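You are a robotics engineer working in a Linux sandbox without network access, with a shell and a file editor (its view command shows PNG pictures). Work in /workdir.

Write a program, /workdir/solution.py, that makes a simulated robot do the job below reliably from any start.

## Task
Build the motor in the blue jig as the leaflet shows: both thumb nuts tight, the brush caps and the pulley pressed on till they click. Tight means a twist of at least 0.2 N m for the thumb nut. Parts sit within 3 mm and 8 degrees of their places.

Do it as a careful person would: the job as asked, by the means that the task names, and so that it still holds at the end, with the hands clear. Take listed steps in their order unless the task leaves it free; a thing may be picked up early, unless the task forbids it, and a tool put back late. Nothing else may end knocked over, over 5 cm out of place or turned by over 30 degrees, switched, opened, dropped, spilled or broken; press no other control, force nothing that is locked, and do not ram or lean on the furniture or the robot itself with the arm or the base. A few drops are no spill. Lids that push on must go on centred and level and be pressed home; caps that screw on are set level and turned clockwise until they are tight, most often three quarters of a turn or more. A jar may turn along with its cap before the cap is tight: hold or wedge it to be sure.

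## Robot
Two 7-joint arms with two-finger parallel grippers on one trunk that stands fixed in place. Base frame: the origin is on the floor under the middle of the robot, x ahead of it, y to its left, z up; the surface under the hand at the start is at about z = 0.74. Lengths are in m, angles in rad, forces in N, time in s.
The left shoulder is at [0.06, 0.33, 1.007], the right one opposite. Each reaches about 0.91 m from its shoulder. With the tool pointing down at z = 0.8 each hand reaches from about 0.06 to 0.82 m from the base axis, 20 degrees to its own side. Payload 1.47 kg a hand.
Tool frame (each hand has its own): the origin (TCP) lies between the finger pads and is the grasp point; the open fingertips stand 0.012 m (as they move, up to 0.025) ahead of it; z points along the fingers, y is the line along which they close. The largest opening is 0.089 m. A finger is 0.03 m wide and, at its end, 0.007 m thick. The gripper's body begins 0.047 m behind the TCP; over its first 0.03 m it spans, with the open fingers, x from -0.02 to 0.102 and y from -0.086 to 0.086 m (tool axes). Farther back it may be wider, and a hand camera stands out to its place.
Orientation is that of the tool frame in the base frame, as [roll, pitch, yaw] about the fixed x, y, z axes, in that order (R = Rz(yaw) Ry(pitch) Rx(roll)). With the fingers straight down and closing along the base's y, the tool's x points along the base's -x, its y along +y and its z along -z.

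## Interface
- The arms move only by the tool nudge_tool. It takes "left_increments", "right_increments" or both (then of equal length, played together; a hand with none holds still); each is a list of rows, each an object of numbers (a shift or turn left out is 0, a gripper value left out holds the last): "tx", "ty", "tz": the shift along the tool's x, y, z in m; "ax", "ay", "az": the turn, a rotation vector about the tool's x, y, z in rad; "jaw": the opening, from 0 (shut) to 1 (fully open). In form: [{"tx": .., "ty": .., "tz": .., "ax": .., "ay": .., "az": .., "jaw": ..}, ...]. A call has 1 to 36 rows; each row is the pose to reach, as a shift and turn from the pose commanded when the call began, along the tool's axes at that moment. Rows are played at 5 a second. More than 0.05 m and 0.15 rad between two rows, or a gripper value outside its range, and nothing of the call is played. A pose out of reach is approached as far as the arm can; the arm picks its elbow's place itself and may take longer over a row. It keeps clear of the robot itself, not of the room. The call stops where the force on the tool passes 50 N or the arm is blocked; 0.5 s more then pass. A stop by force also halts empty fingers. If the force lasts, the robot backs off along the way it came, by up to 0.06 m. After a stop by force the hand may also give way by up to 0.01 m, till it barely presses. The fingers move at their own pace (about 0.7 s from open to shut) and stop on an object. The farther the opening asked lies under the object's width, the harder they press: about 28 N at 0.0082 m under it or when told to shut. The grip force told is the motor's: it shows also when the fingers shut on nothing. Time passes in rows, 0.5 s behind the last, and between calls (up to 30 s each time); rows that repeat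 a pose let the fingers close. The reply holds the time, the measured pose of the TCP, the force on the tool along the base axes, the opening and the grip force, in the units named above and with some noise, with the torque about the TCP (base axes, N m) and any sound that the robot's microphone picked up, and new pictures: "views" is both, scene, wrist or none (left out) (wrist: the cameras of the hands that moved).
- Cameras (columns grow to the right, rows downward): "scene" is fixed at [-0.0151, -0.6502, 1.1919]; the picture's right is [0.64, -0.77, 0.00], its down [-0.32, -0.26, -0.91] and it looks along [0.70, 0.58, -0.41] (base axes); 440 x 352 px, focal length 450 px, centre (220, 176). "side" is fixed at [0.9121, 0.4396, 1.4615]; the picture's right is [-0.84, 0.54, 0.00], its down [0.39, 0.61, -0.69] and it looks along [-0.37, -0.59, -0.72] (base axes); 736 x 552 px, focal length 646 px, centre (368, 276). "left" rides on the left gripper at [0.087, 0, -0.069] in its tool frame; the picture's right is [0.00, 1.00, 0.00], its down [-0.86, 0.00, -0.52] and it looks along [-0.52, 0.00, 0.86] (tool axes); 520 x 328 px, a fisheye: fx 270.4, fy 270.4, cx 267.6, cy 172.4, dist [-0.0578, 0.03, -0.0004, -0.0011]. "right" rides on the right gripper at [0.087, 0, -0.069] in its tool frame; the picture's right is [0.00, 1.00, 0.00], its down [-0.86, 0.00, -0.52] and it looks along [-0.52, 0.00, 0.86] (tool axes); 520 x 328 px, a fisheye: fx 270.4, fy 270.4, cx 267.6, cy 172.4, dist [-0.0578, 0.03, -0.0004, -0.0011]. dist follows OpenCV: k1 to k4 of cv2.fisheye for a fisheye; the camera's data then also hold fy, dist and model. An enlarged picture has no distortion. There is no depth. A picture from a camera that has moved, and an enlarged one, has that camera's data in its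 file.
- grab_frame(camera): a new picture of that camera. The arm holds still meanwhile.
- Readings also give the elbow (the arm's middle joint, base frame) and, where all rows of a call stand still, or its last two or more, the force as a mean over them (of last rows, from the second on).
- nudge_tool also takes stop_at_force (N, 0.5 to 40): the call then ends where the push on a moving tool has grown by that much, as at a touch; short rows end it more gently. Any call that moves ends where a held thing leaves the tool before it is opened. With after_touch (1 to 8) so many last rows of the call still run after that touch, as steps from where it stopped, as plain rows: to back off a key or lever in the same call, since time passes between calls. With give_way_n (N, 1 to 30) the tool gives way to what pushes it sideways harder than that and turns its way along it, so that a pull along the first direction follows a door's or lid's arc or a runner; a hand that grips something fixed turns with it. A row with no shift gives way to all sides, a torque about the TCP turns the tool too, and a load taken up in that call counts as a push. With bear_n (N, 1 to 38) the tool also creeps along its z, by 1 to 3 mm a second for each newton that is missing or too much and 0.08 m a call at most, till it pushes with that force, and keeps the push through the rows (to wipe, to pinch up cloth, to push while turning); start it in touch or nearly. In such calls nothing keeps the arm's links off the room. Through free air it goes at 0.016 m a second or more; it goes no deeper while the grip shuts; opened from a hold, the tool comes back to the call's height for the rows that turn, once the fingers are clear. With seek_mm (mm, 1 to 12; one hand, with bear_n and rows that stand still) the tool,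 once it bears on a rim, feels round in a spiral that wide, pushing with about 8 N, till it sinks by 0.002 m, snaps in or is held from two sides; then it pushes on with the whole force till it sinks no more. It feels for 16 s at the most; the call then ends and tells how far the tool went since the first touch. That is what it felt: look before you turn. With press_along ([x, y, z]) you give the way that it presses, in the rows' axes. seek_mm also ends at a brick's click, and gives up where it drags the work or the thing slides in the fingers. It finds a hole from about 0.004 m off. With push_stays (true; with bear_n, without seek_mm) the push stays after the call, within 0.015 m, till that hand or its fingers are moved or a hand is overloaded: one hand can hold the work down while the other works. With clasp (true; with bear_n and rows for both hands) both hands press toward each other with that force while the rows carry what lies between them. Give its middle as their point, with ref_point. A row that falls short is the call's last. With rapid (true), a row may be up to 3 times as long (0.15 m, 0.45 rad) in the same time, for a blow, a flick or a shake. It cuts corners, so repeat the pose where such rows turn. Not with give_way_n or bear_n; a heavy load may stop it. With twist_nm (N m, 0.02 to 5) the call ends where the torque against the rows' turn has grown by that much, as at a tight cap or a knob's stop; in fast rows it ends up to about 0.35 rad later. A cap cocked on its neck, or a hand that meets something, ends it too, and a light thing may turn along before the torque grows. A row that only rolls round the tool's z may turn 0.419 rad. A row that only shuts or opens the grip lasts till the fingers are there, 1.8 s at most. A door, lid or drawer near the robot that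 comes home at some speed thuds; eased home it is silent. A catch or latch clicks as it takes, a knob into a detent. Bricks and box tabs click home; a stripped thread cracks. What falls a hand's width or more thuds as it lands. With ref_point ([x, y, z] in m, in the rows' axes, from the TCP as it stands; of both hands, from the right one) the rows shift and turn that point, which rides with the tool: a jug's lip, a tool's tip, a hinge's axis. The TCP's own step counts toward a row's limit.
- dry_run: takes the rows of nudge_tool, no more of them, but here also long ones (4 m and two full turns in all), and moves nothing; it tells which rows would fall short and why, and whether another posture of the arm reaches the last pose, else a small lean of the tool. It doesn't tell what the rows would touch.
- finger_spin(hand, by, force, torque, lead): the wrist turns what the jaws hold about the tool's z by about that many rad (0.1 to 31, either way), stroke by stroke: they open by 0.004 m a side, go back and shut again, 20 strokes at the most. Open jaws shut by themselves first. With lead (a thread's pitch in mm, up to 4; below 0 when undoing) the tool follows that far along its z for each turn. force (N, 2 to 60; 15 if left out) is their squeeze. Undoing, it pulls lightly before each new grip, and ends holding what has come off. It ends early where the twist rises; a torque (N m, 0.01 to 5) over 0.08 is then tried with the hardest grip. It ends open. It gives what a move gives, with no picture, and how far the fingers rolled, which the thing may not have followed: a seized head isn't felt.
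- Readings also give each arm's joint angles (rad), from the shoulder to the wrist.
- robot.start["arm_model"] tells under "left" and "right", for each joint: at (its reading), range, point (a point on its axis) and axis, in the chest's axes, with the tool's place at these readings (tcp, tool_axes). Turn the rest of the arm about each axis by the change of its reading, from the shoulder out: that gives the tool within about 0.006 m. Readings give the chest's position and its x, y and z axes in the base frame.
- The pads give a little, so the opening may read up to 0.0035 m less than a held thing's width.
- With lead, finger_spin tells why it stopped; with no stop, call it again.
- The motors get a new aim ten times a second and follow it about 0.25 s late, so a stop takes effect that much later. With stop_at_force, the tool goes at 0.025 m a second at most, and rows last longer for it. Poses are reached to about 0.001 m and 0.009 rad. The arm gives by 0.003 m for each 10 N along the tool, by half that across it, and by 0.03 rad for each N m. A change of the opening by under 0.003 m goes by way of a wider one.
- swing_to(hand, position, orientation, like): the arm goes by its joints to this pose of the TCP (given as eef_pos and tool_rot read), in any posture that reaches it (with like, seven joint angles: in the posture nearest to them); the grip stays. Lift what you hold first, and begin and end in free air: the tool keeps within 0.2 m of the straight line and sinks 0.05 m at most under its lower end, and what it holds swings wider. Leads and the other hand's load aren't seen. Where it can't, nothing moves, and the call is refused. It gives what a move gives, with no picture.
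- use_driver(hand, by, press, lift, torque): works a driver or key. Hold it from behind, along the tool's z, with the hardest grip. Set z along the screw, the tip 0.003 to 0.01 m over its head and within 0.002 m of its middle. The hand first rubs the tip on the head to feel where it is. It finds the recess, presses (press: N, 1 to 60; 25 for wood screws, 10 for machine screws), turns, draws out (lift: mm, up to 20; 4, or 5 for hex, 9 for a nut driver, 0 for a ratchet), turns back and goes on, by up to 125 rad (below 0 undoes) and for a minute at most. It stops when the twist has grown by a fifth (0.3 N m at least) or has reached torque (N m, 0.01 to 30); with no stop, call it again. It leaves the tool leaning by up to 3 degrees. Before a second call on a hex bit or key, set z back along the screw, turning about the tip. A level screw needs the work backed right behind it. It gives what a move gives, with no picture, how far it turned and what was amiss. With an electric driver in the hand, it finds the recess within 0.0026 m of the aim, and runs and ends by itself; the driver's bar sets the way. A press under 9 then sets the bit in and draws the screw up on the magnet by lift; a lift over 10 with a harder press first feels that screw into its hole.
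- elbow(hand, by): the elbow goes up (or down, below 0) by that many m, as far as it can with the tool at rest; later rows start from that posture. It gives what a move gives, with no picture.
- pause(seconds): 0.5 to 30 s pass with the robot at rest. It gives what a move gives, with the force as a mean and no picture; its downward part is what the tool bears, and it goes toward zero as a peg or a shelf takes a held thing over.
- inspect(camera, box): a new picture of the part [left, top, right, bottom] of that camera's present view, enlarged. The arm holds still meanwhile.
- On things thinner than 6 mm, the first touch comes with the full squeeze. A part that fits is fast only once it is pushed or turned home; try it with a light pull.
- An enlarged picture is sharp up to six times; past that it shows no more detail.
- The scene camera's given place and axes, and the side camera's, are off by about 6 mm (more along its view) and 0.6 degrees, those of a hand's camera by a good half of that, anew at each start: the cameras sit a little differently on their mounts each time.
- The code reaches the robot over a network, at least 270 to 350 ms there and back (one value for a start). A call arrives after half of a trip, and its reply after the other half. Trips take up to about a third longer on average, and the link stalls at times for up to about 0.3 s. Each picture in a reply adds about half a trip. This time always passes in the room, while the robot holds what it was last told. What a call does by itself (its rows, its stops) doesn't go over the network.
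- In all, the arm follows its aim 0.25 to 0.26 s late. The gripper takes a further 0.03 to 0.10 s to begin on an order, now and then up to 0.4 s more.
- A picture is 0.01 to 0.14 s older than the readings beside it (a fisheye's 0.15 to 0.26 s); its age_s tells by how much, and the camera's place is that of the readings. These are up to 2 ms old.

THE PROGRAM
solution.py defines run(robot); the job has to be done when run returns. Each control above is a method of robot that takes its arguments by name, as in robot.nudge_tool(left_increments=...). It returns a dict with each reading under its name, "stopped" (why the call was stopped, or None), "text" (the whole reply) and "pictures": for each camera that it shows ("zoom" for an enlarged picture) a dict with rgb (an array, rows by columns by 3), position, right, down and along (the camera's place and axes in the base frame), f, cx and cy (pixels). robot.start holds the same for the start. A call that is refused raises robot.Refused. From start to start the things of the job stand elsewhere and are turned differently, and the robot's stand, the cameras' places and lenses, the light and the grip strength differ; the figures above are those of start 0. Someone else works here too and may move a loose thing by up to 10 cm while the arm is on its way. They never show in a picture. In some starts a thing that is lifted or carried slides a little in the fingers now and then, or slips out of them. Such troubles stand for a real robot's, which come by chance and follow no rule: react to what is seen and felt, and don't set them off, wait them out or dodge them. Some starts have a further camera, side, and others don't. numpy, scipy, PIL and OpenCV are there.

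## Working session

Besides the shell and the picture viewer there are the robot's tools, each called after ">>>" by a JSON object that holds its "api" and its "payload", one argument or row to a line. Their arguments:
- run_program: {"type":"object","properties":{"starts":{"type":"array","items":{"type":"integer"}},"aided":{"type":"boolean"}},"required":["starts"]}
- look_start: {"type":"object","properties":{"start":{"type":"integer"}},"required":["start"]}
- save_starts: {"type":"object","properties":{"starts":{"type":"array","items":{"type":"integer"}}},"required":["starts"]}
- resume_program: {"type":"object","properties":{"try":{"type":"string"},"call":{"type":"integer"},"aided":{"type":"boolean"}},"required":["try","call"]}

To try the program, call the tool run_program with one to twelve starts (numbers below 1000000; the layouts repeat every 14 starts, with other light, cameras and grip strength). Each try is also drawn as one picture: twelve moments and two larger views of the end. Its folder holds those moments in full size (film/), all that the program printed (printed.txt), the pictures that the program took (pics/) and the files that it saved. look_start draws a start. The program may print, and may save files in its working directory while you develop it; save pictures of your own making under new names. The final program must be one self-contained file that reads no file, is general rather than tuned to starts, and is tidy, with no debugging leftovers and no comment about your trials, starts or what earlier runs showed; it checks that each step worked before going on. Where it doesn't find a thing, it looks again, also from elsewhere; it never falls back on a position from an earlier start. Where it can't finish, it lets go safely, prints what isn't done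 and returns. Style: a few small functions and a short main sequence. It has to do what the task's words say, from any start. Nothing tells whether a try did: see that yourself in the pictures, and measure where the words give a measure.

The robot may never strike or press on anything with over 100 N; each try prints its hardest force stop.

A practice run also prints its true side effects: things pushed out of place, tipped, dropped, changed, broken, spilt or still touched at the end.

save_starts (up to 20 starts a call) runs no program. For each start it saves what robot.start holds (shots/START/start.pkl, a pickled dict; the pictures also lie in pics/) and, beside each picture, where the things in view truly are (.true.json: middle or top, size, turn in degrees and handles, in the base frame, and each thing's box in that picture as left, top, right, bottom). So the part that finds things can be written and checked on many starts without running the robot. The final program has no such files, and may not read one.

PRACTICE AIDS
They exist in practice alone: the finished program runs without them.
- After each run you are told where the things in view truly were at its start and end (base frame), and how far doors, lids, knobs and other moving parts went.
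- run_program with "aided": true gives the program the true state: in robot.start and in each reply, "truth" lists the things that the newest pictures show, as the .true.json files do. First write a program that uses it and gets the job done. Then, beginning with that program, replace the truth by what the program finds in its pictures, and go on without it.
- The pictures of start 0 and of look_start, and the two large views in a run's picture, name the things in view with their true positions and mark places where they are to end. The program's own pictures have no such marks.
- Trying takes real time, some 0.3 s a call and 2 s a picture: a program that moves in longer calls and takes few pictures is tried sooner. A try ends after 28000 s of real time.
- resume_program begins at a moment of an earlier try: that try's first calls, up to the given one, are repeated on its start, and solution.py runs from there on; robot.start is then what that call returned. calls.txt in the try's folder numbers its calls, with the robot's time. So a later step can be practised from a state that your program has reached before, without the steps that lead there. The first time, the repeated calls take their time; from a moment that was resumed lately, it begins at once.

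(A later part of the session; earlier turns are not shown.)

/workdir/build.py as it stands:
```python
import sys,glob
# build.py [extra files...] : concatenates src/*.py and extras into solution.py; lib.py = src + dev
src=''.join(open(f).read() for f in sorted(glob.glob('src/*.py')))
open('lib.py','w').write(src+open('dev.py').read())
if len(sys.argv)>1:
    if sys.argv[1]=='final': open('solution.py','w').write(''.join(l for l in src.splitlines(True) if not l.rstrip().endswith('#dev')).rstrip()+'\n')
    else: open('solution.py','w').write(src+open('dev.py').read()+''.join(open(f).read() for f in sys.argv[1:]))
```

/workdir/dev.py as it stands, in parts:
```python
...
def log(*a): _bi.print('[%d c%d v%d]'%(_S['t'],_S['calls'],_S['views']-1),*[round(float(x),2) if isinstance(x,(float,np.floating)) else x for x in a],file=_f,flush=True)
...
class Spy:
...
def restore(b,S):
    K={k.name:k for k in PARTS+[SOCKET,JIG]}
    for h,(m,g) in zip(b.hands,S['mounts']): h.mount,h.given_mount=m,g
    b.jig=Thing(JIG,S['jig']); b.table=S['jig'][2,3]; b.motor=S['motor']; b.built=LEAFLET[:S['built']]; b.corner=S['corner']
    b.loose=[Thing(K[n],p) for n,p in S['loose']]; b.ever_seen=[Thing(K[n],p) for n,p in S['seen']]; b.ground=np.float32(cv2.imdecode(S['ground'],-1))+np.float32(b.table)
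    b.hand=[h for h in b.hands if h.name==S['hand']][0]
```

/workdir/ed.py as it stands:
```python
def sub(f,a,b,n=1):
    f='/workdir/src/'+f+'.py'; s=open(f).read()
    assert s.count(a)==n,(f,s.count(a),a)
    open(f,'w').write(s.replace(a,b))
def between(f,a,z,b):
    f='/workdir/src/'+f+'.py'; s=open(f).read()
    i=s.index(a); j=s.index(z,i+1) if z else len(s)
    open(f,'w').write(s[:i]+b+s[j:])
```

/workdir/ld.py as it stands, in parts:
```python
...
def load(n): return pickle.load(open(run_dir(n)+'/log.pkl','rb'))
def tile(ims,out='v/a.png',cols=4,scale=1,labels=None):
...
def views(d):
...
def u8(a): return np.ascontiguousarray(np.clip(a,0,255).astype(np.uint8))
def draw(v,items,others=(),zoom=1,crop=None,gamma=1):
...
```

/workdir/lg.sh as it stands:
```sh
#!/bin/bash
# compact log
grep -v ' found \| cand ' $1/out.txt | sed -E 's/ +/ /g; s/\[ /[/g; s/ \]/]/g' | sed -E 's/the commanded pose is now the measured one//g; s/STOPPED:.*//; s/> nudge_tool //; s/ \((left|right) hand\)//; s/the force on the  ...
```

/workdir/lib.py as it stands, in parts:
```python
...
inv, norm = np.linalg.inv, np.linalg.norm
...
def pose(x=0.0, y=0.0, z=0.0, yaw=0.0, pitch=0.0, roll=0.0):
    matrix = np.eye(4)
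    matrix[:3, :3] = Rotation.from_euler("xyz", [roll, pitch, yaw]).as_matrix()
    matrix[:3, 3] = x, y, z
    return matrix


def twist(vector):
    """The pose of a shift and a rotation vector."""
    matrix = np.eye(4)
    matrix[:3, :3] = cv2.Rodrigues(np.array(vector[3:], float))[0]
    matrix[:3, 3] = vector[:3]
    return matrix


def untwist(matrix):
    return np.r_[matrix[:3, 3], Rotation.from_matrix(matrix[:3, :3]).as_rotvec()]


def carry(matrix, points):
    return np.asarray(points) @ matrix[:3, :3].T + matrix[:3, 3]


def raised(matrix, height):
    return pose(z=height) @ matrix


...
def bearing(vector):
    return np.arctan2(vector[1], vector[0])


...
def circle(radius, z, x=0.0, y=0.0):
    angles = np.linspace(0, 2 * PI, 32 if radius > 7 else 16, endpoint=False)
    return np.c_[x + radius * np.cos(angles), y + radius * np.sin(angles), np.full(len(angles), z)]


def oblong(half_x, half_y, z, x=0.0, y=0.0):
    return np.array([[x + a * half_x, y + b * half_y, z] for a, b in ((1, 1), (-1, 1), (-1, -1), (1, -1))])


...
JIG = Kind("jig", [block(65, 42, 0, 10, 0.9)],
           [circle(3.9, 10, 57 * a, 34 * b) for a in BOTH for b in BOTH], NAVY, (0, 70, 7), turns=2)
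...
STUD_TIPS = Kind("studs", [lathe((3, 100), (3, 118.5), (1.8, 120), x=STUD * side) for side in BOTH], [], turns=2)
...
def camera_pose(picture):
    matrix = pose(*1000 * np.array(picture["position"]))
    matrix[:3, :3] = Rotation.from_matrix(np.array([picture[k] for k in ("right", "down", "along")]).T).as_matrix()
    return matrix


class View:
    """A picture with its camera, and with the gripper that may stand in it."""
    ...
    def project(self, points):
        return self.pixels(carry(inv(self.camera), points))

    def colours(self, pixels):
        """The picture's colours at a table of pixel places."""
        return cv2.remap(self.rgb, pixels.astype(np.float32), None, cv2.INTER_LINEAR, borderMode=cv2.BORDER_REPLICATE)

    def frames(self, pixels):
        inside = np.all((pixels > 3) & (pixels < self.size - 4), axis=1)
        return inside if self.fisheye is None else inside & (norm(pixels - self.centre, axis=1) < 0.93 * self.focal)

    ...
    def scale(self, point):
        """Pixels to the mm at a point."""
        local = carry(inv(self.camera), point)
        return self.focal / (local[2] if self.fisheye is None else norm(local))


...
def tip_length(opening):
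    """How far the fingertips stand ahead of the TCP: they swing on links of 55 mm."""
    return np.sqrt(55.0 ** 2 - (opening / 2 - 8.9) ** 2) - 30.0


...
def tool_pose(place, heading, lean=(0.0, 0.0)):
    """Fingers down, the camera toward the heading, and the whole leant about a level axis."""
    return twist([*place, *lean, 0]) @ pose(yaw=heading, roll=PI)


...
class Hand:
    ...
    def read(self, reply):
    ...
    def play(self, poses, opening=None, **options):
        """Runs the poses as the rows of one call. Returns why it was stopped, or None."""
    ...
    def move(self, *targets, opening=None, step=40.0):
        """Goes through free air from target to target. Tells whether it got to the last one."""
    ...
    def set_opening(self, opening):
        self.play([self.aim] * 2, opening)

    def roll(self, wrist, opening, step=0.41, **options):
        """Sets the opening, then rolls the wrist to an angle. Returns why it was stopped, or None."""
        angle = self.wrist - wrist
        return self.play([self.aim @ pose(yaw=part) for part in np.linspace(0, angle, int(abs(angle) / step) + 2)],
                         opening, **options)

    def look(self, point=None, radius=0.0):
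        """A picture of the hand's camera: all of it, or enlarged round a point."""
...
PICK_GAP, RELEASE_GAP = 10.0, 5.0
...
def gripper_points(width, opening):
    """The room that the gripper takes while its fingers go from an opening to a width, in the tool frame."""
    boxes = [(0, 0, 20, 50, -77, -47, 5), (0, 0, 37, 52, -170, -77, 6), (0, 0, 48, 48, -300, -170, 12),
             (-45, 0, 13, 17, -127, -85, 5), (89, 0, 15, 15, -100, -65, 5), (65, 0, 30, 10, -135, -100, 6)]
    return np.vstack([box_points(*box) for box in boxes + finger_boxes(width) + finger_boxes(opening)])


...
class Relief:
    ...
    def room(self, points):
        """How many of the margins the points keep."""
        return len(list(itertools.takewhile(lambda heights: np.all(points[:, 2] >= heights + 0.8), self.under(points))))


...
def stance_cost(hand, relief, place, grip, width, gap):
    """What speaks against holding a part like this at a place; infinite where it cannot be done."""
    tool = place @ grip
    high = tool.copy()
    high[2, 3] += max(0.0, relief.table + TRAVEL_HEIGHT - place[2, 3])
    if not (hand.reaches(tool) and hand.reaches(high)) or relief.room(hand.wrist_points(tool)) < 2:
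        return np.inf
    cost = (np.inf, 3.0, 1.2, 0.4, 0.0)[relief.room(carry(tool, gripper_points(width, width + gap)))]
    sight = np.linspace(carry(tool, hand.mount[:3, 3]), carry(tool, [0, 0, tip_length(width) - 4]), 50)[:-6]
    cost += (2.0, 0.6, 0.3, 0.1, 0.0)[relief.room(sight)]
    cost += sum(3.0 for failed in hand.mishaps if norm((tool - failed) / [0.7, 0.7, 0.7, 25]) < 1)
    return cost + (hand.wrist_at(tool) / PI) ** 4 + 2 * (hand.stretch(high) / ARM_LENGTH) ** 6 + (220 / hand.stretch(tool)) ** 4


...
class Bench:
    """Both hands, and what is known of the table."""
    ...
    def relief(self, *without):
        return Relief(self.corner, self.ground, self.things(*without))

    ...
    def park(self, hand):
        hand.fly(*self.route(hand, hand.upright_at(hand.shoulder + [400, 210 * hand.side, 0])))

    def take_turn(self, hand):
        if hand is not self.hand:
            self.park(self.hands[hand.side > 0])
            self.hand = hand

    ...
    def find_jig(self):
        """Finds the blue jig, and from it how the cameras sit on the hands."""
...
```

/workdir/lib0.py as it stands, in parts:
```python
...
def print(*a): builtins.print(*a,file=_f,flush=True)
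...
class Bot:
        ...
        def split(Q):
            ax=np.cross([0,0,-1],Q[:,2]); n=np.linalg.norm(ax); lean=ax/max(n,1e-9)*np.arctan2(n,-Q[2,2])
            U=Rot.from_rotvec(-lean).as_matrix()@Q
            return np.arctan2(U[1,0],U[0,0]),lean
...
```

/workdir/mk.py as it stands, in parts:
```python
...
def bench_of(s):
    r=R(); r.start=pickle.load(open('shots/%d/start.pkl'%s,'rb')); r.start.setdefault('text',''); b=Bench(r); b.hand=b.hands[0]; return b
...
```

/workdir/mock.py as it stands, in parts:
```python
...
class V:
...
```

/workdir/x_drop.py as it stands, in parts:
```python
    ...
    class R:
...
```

```bash
cd /workdir && export OMP_NUM_THREADS=1 && cat > t.py <<'E'
from ld import *
from lib import *
ims=[]
for s in range(14):
    S=pickle.load(open('shots/%d/start.pkl'%s,'rb'))
    for cam in('scene','side'):
        if cam not in S['pictures']: continue
        p=S['pictures'][cam]; v=View(p,camera_pose(p))
        for h in('left','right'):
            r,pi,y=S[h+'_tool_rot']; T=pose(*1000*np.array(S[h+'_eef_pos']),y,pi,r); c=v.project(carry(T,[[20,0,-70]]))
            if v.frames(c+30)[0] and v.frames(c-40)[0] and s in(0,3):
                sc=v.scale(T[:3,3]); z=2.2/sc; M=np.float32([[z,0,260-z*c[0,0]],[0,z,260-z*c[0,1]]]); im=cv2.warpAffine(u8(255*(v.rgb/255)**.6),M,(520,520),flags=cv2.INTER_CUBIC)
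                for rim in (oblong(20,50,-47),oblong(37,52,-77)): cv2.polylines(im,[np.int32(v.project(carry(T,rim))*z+M[:,2])],True,(255,0,255),1)
                ims.append(im); print(s,cam,h,carry(inv(T),v.camera[:3,3]).round())
tile(ims[:6],cols=3)
E
python3 t.py
```

```text
0 scene left [ 467. -747. -189.]
0 scene right [ 555. -340. -205.]
0 side left [-459.  344. -458.]
3 scene right [ 412. -573. -182.]
3 side left [ 212.  393. -442.]
3 side right [ 234.  698. -495.]
```

View /workdir/v/a.png

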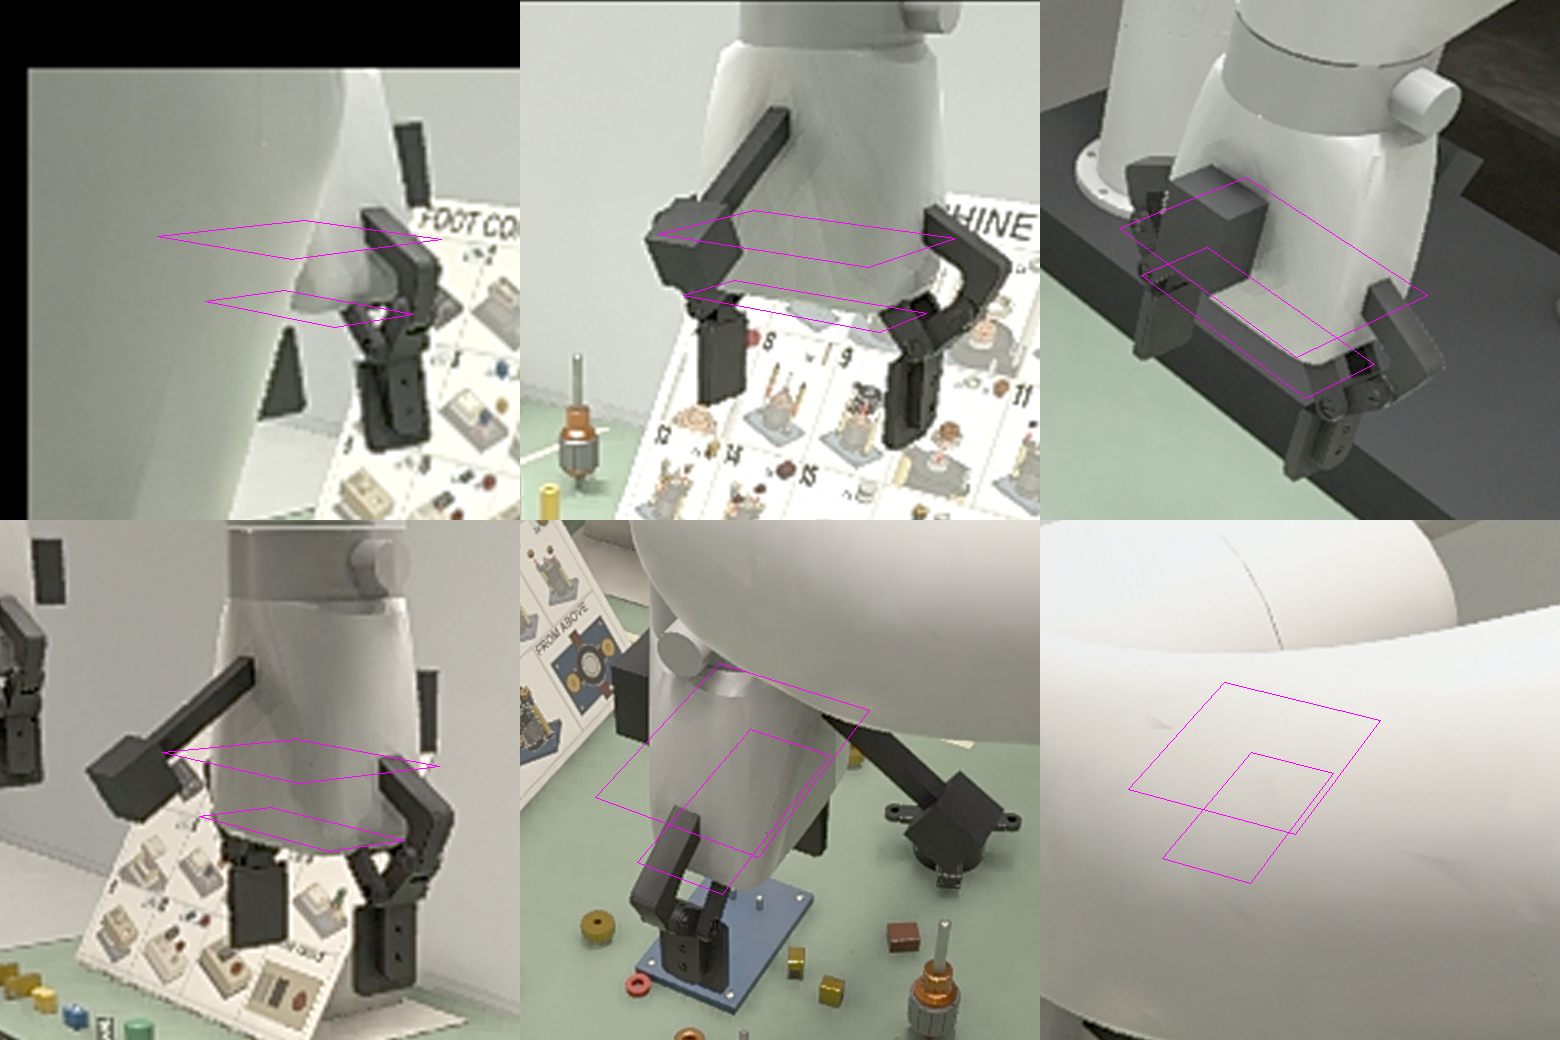

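```bash
cd /workdir && export OMP_NUM_THREADS=1 && cat > x_body.py <<'E'

def run(robot):
    robot=Spy(robot); b=Bench(robot); b.find_jig(); L,R=b.hands
    b.take_turn(L); b.park(R)
    L.move(raised(L.aim,150),tool_pose((400,90,1200),0),opening=88)
    T=np.eye(4); T[:3,:3]=np.array([[0,0,1],[1,0,0],[0,1,0]]).T; T[:3,3]=(450,170,985)
    R.read(robot.swing_to(hand='right',position=[.45,-.12,1.0],orientation=Rotation.from_matrix(T[:3,:3]).as_euler('xyz').tolist())); R.aim=R.tool
    a=R.aim; R.play([a@twist(untwist(inv(a)@T)*s) for s in list(np.linspace(0,1,12))+[1]],35)
    for w in np.linspace(-2.75,2.75,8):
        R.roll(w,35); R.set_opening(35); L.look(carry(R.tool,[0,0,-80]),115); _pk.dump(R.tool,open('tool%d.pkl'%(_S['views']-1),'wb'))
E
python3 build.py x_body.py
```

```text
(no output)
```

>>> {"api": "run_program", "payload": {
  "starts": [44]
}}

```text
start 44: the program ran to its end; ended at 111 s after 60 calls; force stops 0; side effects: none; picture: runs/020_start44/film.png
truly, at the start (base frame, m): studded end bell middle [0.425, 0.087, 0.8], turned 112.0 degrees; bronze bush middle [0.517, -0.183, 0.749], turned -121.0 degrees; bronze bush middle [0.688, -0.231, 0.749], turned 60.0 degrees; oil ring middle [0.54, 0.018, 0.744], turned -86.0 degrees; oil ring middle [0.78, 0.217, 0.744], turned 147.0 degrees; field ring middle [0.59, 0.09, 0.766], turned 5.0 degrees; armature middle [0.75, -0.008, 0.799], turned 77.0 degrees; stud sleeve middle [0.699, 0.097, 0.785], turned -90.0 degrees; stud sleeve middle [0.699, 0.039, 0.785], turned -90.0 degrees; thrust collar middle [0.619, -0.205, 0.744], turned -49.0 degrees; top end bell middle [0.443, -0.061, 0.764], turned 77.0 degrees; thick washer middle [0.671, -0.061, 0.744], turned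 -29.0 degrees; brush cartridge middle [0.552, -0.306, 0.75], turned 82.0 degrees; thick washer middle [0.427, -0.398, 0.744], turned -154.0 degrees; brush cartridge middle [0.443, -0.2, 0.75], turned 8.0 degrees; thumb nut middle [0.764, -0.336, 0.747], turned -64.0 degrees
truly, at the end (base frame, m): studded end bell middle [0.425, 0.087, 0.8], turned 112.0 degrees; bronze bush middle [0.517, -0.183, 0.749], turned -121.0 degrees; bronze bush middle [0.688, -0.231, 0.749], turned 60.0 degrees; oil ring middle [0.54, 0.018, 0.744], turned -86.0 degrees; oil ring middle [0.78, 0.217, 0.744], turned 147.0 degrees; field ring middle [0.59, 0.09, 0.766], turned 5.0 degrees; armature middle [0.75, -0.008, 0.799], turned 77.0 degrees; stud sleeve middle [0.699, 0.097, 0.785], turned -90.0 degrees; stud sleeve middle [0.699, 0.039, 0.785], turned -90.0 degrees; thrust collar middle [0.619, -0.205, 0.744], turned -49.0 degrees; top end bell middle [0.443, -0.061, 0.764], turned 77.0 degrees; thick washer middle [0.671, -0.061, 0.744], turned -29.0 degrees; brush cartridge middle [0.552, -0.306, 0.75], turned 82.0 degrees; thick washer middle [0.427, -0.398, 0.744], turned -154.0 degrees; brush cartridge middle [0.443, -0.2, 0.75], turned 8.0 degrees; thumb nut middle [0.764, -0.336, 0.747], turned -64.0 degrees
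```

```bash
cd /workdir && export OMP_NUM_THREADS=1 && cat > t.py <<'E'
from ld import *
from lib import *
d='runs/020_start44'; V=views(d); ims=[]
import lib
def rr(x0,x1,hy,r,z): return np.vstack([circle(r,z,x,y)[np.arange(8*k,8*k+9)%32] for k,(x,y) in enumerate(((x1-r,hy-r),(x0+r,hy-r),(x0+r,r-hy),(x1-r,r-hy)))])
for i in range(len(V)-8,len(V)):
    v=V[i]; T=pickle.load(open(d+'/tool%d.pkl'%i,'rb')); e=carry(inv(T),v.camera[:3,3]); a=bearing(e); print(e.round(),round(np.degrees(a)))
    # rectify on the plane through the axis, facing the camera
    u,z=np.meshgrid(np.arange(-110,110,.6),np.arange(-180,30,.6)); P=np.dstack([-u*np.sin(a),u*np.cos(a),z]).reshape(-1,3)
    im=u8(v.colours(v.project(carry(T,P)).reshape(*u.shape,2)))
    for k in range(-100,101,10):
        for q in range(-170,30,10): cv2.circle(im,(round((k+110)/.6),round((q+180)/.6)),1 if k%50==0 and q%50==0 else 0,(255,0,0),-1)
    ims.append(im)
tile(ims,cols=4,scale=1.05)
E
python3 t.py
```

```text
[187. 217. -83.] 49
[-20. 286. -83.] 94
[-216.  187.  -82.] 139
[-285.  -17.  -84.] -177
[-186. -218.  -84.] -130
[  24. -285.  -83.] -85
[ 215. -189.  -82.] -41
[285.  21. -83.] 4
```

View /workdir/v/a.png

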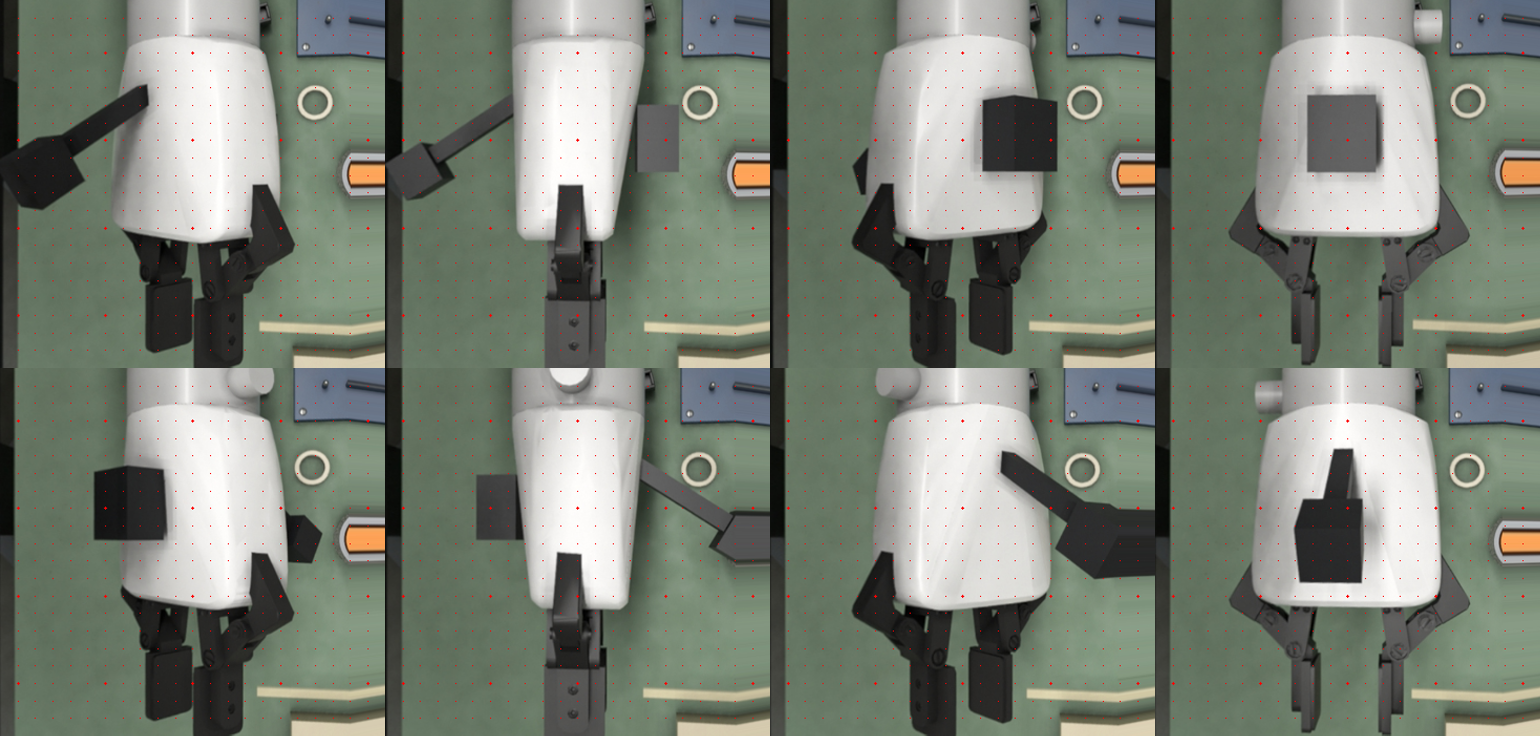

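```bash
cd /workdir && export OMP_NUM_THREADS=1 && cat > t.py <<'E'
from ed import *
sub('f_plan','''    boxes = [(0, 0, 20, 50, -77, -47, 5), (0, 0, 37, 52, -170, -77, 6), (0, 0, 48, 48, -300, -170, 12),
             (-45, 0, 13, 17, -127, -85, 5), (89, 0, 15, 15, -100, -65, 5), (65, 0, 30, 10, -135, -100, 6)]''',
'''    boxes = [(5, 0, 26, 52, -80, -47, 5), (0, 0, 36, 52, -170, -80, 6), (0, 0, 48, 48, -300, -170, 12),
             (-45, 0, 13, 17, -122, -81, 5), (88, 0, 17, 14, -100, -66, 5), (60, 0, 25, 6, -130, -86, 6)]''')
sub('f_plan','''    sight = np.linspace(carry(tool, hand.mount[:3, 3]), carry(tool, [0, 0, tip_length(width) - 4]), 50)[:-6]
    cost += (2.0, 0.6, 0.3, 0.1, 0.0)[relief.room(sight)]
''','''    if gap == PICK_GAP:
        sight = np.linspace(carry(tool, hand.mount[:3, 3]), carry(tool, [0, 0, tip_length(width) - 4]), 50)[:-6]
        cost += (2.0, 0.6, 0.3, 0.1, 0.0)[relief.room(sight)]
''')
E
python3 t.py; python3 build.py; cat > t.py <<'E'
from ex import *
for d in sorted(glob.glob('runs/01[79]_*')):
    A=np.array([[float(x) for x in (m[0]+' '+m[1]).split()] for m in re.findall(r'motor ([\d.]+) \[(.*?)\]',open(d+'/out.txt').read())])
    if len(A): print(d,len(A),'min',A.min(0),'med',np.median(A,0),'max',A.max(0))
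d='runs/019_start44'; V=views(d); b=bench_of(0); restore(b,pickle.load(open(d+'/state89.pkl','rb'))); J=raised(b.jig.place,10)
tile([draw(V[i],[(STUD_TIPS,J),(JIG,b.jig.place)]) for i in (39,43,44)],cols=3,scale=.8); print(V[43].size)
E
python3 t.py
```

```text
runs/017_start37 20 min [ 0.73 -1.12 -1.1  -1.26] med [ 0.81 -0.33 -0.71 -0.23] max [ 0.87  0.42  0.07 -0.02]
runs/017_start38 20 min [ 0.61 -0.8  -1.48 -1.36] med [ 0.71  0.08 -0.98  0.08] max [ 0.78  1.53 -0.43  1.03]
runs/017_start40 20 min [ 0.57 -2.37 -1.11 -1.29] med [ 0.75 -0.29 -0.53 -0.18] max [0.84 1.05 0.75 0.19]
runs/017_start41 11 min [ 0.76 -1.05 -1.26 -0.3 ] med [ 0.8  -0.84 -1.08  0.12] max [ 0.83 -0.01 -0.22  0.5 ]
runs/017_start49 22 min [ 0.68 -2.02 -0.96 -1.34] med [ 0.8  -0.42 -0.48 -0.78] max [0.85 1.38 0.29 0.81]
runs/019_start42 11 min [ 0.75 -2.22 -1.58 -0.44] med [ 0.8  -0.7  -0.67  0.14] max [0.86 1.09 1.26 0.2 ]
runs/019_start43 16 min [ 0.62 -0.87 -1.06 -0.96] med [ 0.76  0.54  0.1  -0.49] max [0.84 1.09 1.41 0.35]
runs/019_start44 23 min [ 0.42 -5.76 -5.02 -2.55] med [ 0.76  0.55 -0.5  -0.38] max [0.84 2.95 0.59 0.82]
runs/019_start45 11 min [ 0.64  0.1  -1.11 -0.37] med [ 0.73  0.55 -0.64  0.05] max [0.84 1.11 0.3  0.68]
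[520 520]
```

View /workdir/v/a.png

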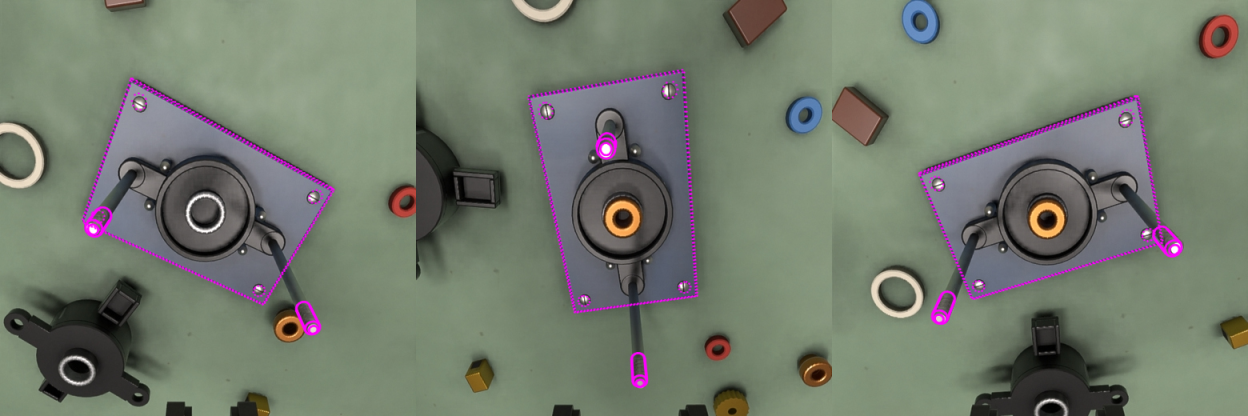

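```bash
cd /workdir && cat > slips.sh <<'E'
for d in "$@"; do ./lg.sh $d | awk -v d=${d#runs/} '{t=substr($1,2); c=substr($2,2)} /STEP/{f=0; ph="carry"} / held /{t0=t;c0=c} / load /{ph="aimed"} /DROP/{f=1} /slipped/&&!f{print d,$6,$7,ph,"dt",t-t0,"calls",c-c0}'; done
E
bash slips.sh runs/01[12679]_*; ./lg.sh runs/019_start42 | awk -F'[[ ]' '$2>=190 && $2<=226' | cut -c1-200
```

```text
012_start24 bronze bush aimed dt 10 calls 4
017_start39 studded end carry dt 0 calls 0
017_start41 studded end carry dt 0 calls 0
017_start41 studded end carry dt 0 calls 0
017_start41 bronze bush carry dt 3 calls 1
017_start49 top end carry dt 0 calls 0
019_start42 bronze bush carry dt 4 calls 2
019_start43 oil ring aimed dt 18 calls 8
019_start43 oil ring carry dt 1 calls 1
[190 c91 v39] motor 0.76 [-0.7 -0.92 0.2]
[190 c91 v39] sits 0.8 [0.08 0.45 -0.13]
[190 c91 v39] STEP bronze bush right 1.14 grip [0. 36.26 0. 0.] from [481. 66. 740. 0. 0. 45.] to [565. -146. 758. 0. 0. 60.] real 270
[194 c93 v40] sight 0.99 [1.39 -1.21 0. 0. 0. 0.]
[197 c94 v40] at [1.14 0.4 0.67 -0.09 0.11 0.25]
[198 c96 v41] held 21.4 0.99 [-1.34 -0.39 0.28 0.05 0.06 0.31]
[202 c98 v41] TROUBLE the bronze bush slipped out of the fingers
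[226 c107 v45] news [(3.0, [461.0, 106.0, 748.0]), (0.91, [519.0, 152.0, 760.0])]
```

```bash
cd /workdir && export OMP_NUM_THREADS=1 && cat > t.py <<'E'
from ex import *
def ref(v):
    tones = np.log(v.rgb + 8) @ np.float32([[1 / 3, 1, 0], [1 / 3, -1, 1], [1 / 3, 0, -1]])
    lit = tones[v.rgb.min(axis=2) >= min(50, np.median(v.rgb.min(axis=2)))]; green = lit[:, 2] - lit[:, 1]
    return np.median(lit[green >= np.median(green)], axis=0)
for d in ('019_start42','019_start44','019_start45'):
    V=views('runs/'+d); M=[inv(V[i].tool)@V[i].camera for i in (16,)]; G={}
    for i in range(16,130):
        v=V[i]; m=inv(v.tool)@v.camera; G.setdefault((round(m[0,3],2),v.fisheye is None),[]).append(np.r_[ref(v),np.log(v.rgb.mean())])
    print(d,ref(V[0]),ref(V[1]))
    for k,a in G.items(): print(k,len(a),*np.percentile(a,[3,50,97],axis=0))
E
python3 t.py
```

```text
019_start42 [ 5.   -0.13  0.18] [ 5.05 -0.12  0.19]
(np.float64(86.51), False) 24 [ 4.97 -0.12  0.18  4.76] [ 5.04 -0.12  0.18  4.94] [ 5.1  -0.11  0.19  5.03]
(np.float64(88.81), False) 16 [ 4.84 -0.14  0.19  4.52] [ 4.87 -0.14  0.19  4.72] [ 4.94 -0.13  0.19  4.81]
(np.float64(86.51), True) 60 [ 4.21 -0.15  0.18  3.95] [ 4.85 -0.13  0.19  4.53] [ 4.94 -0.12  0.23  4.79]
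(np.float64(88.81), True) 14 [ 4.49 -0.14  0.19  4.1 ] [ 4.82 -0.14  0.19  4.63] [ 4.9  -0.12  0.19  4.77]
019_start44 [ 4.84 -0.14  0.17] [ 5.02 -0.11  0.17]
(np.float64(92.44), False) 24 [ 4.9  -0.11  0.17  4.83] [ 5.03 -0.1   0.17  4.91] [ 5.09 -0.1   0.18  5.03]
(np.float64(91.37), False) 16 [ 4.73 -0.15  0.17  4.49] [ 4.86 -0.15  0.17  4.66] [ 4.93 -0.14  0.17  4.77]
(np.float64(92.44), True) 69 [ 4.29 -0.13  0.15  4.04] [ 4.84 -0.11  0.18  4.51] [ 4.98 -0.1   0.2   4.79]
(np.float64(91.37), True) 5 [ 4.59 -0.14  0.17  3.98] [ 4.73 -0.14  0.17  4.1 ] [ 4.74 -0.14  0.17  4.54]
019_start45 [ 4.95 -0.11  0.21] [ 5.14 -0.13  0.19]
(np.float64(87.09), False) 24 [ 5.04 -0.13  0.18  4.85] [ 5.15 -0.13  0.18  5.01] [ 5.22 -0.12  0.19  5.09]
(np.float64(88.25), False) 16 [ 4.79 -0.11  0.21  4.59] [ 4.86 -0.11  0.22  4.75] [ 4.96 -0.11  0.22  4.82]
(np.float64(87.09), True) 35 [ 4.41 -0.16  0.19  4.07] [ 4.9  -0.14  0.19  4.7 ] [ 5.03 -0.13  0.22  4.89]
(np.float64(88.25), True) 39 [ 4.37 -0.13  0.21  3.99] [ 4.8  -0.11  0.22  4.52] [ 4.92 -0.11  0.24  4.84]
```

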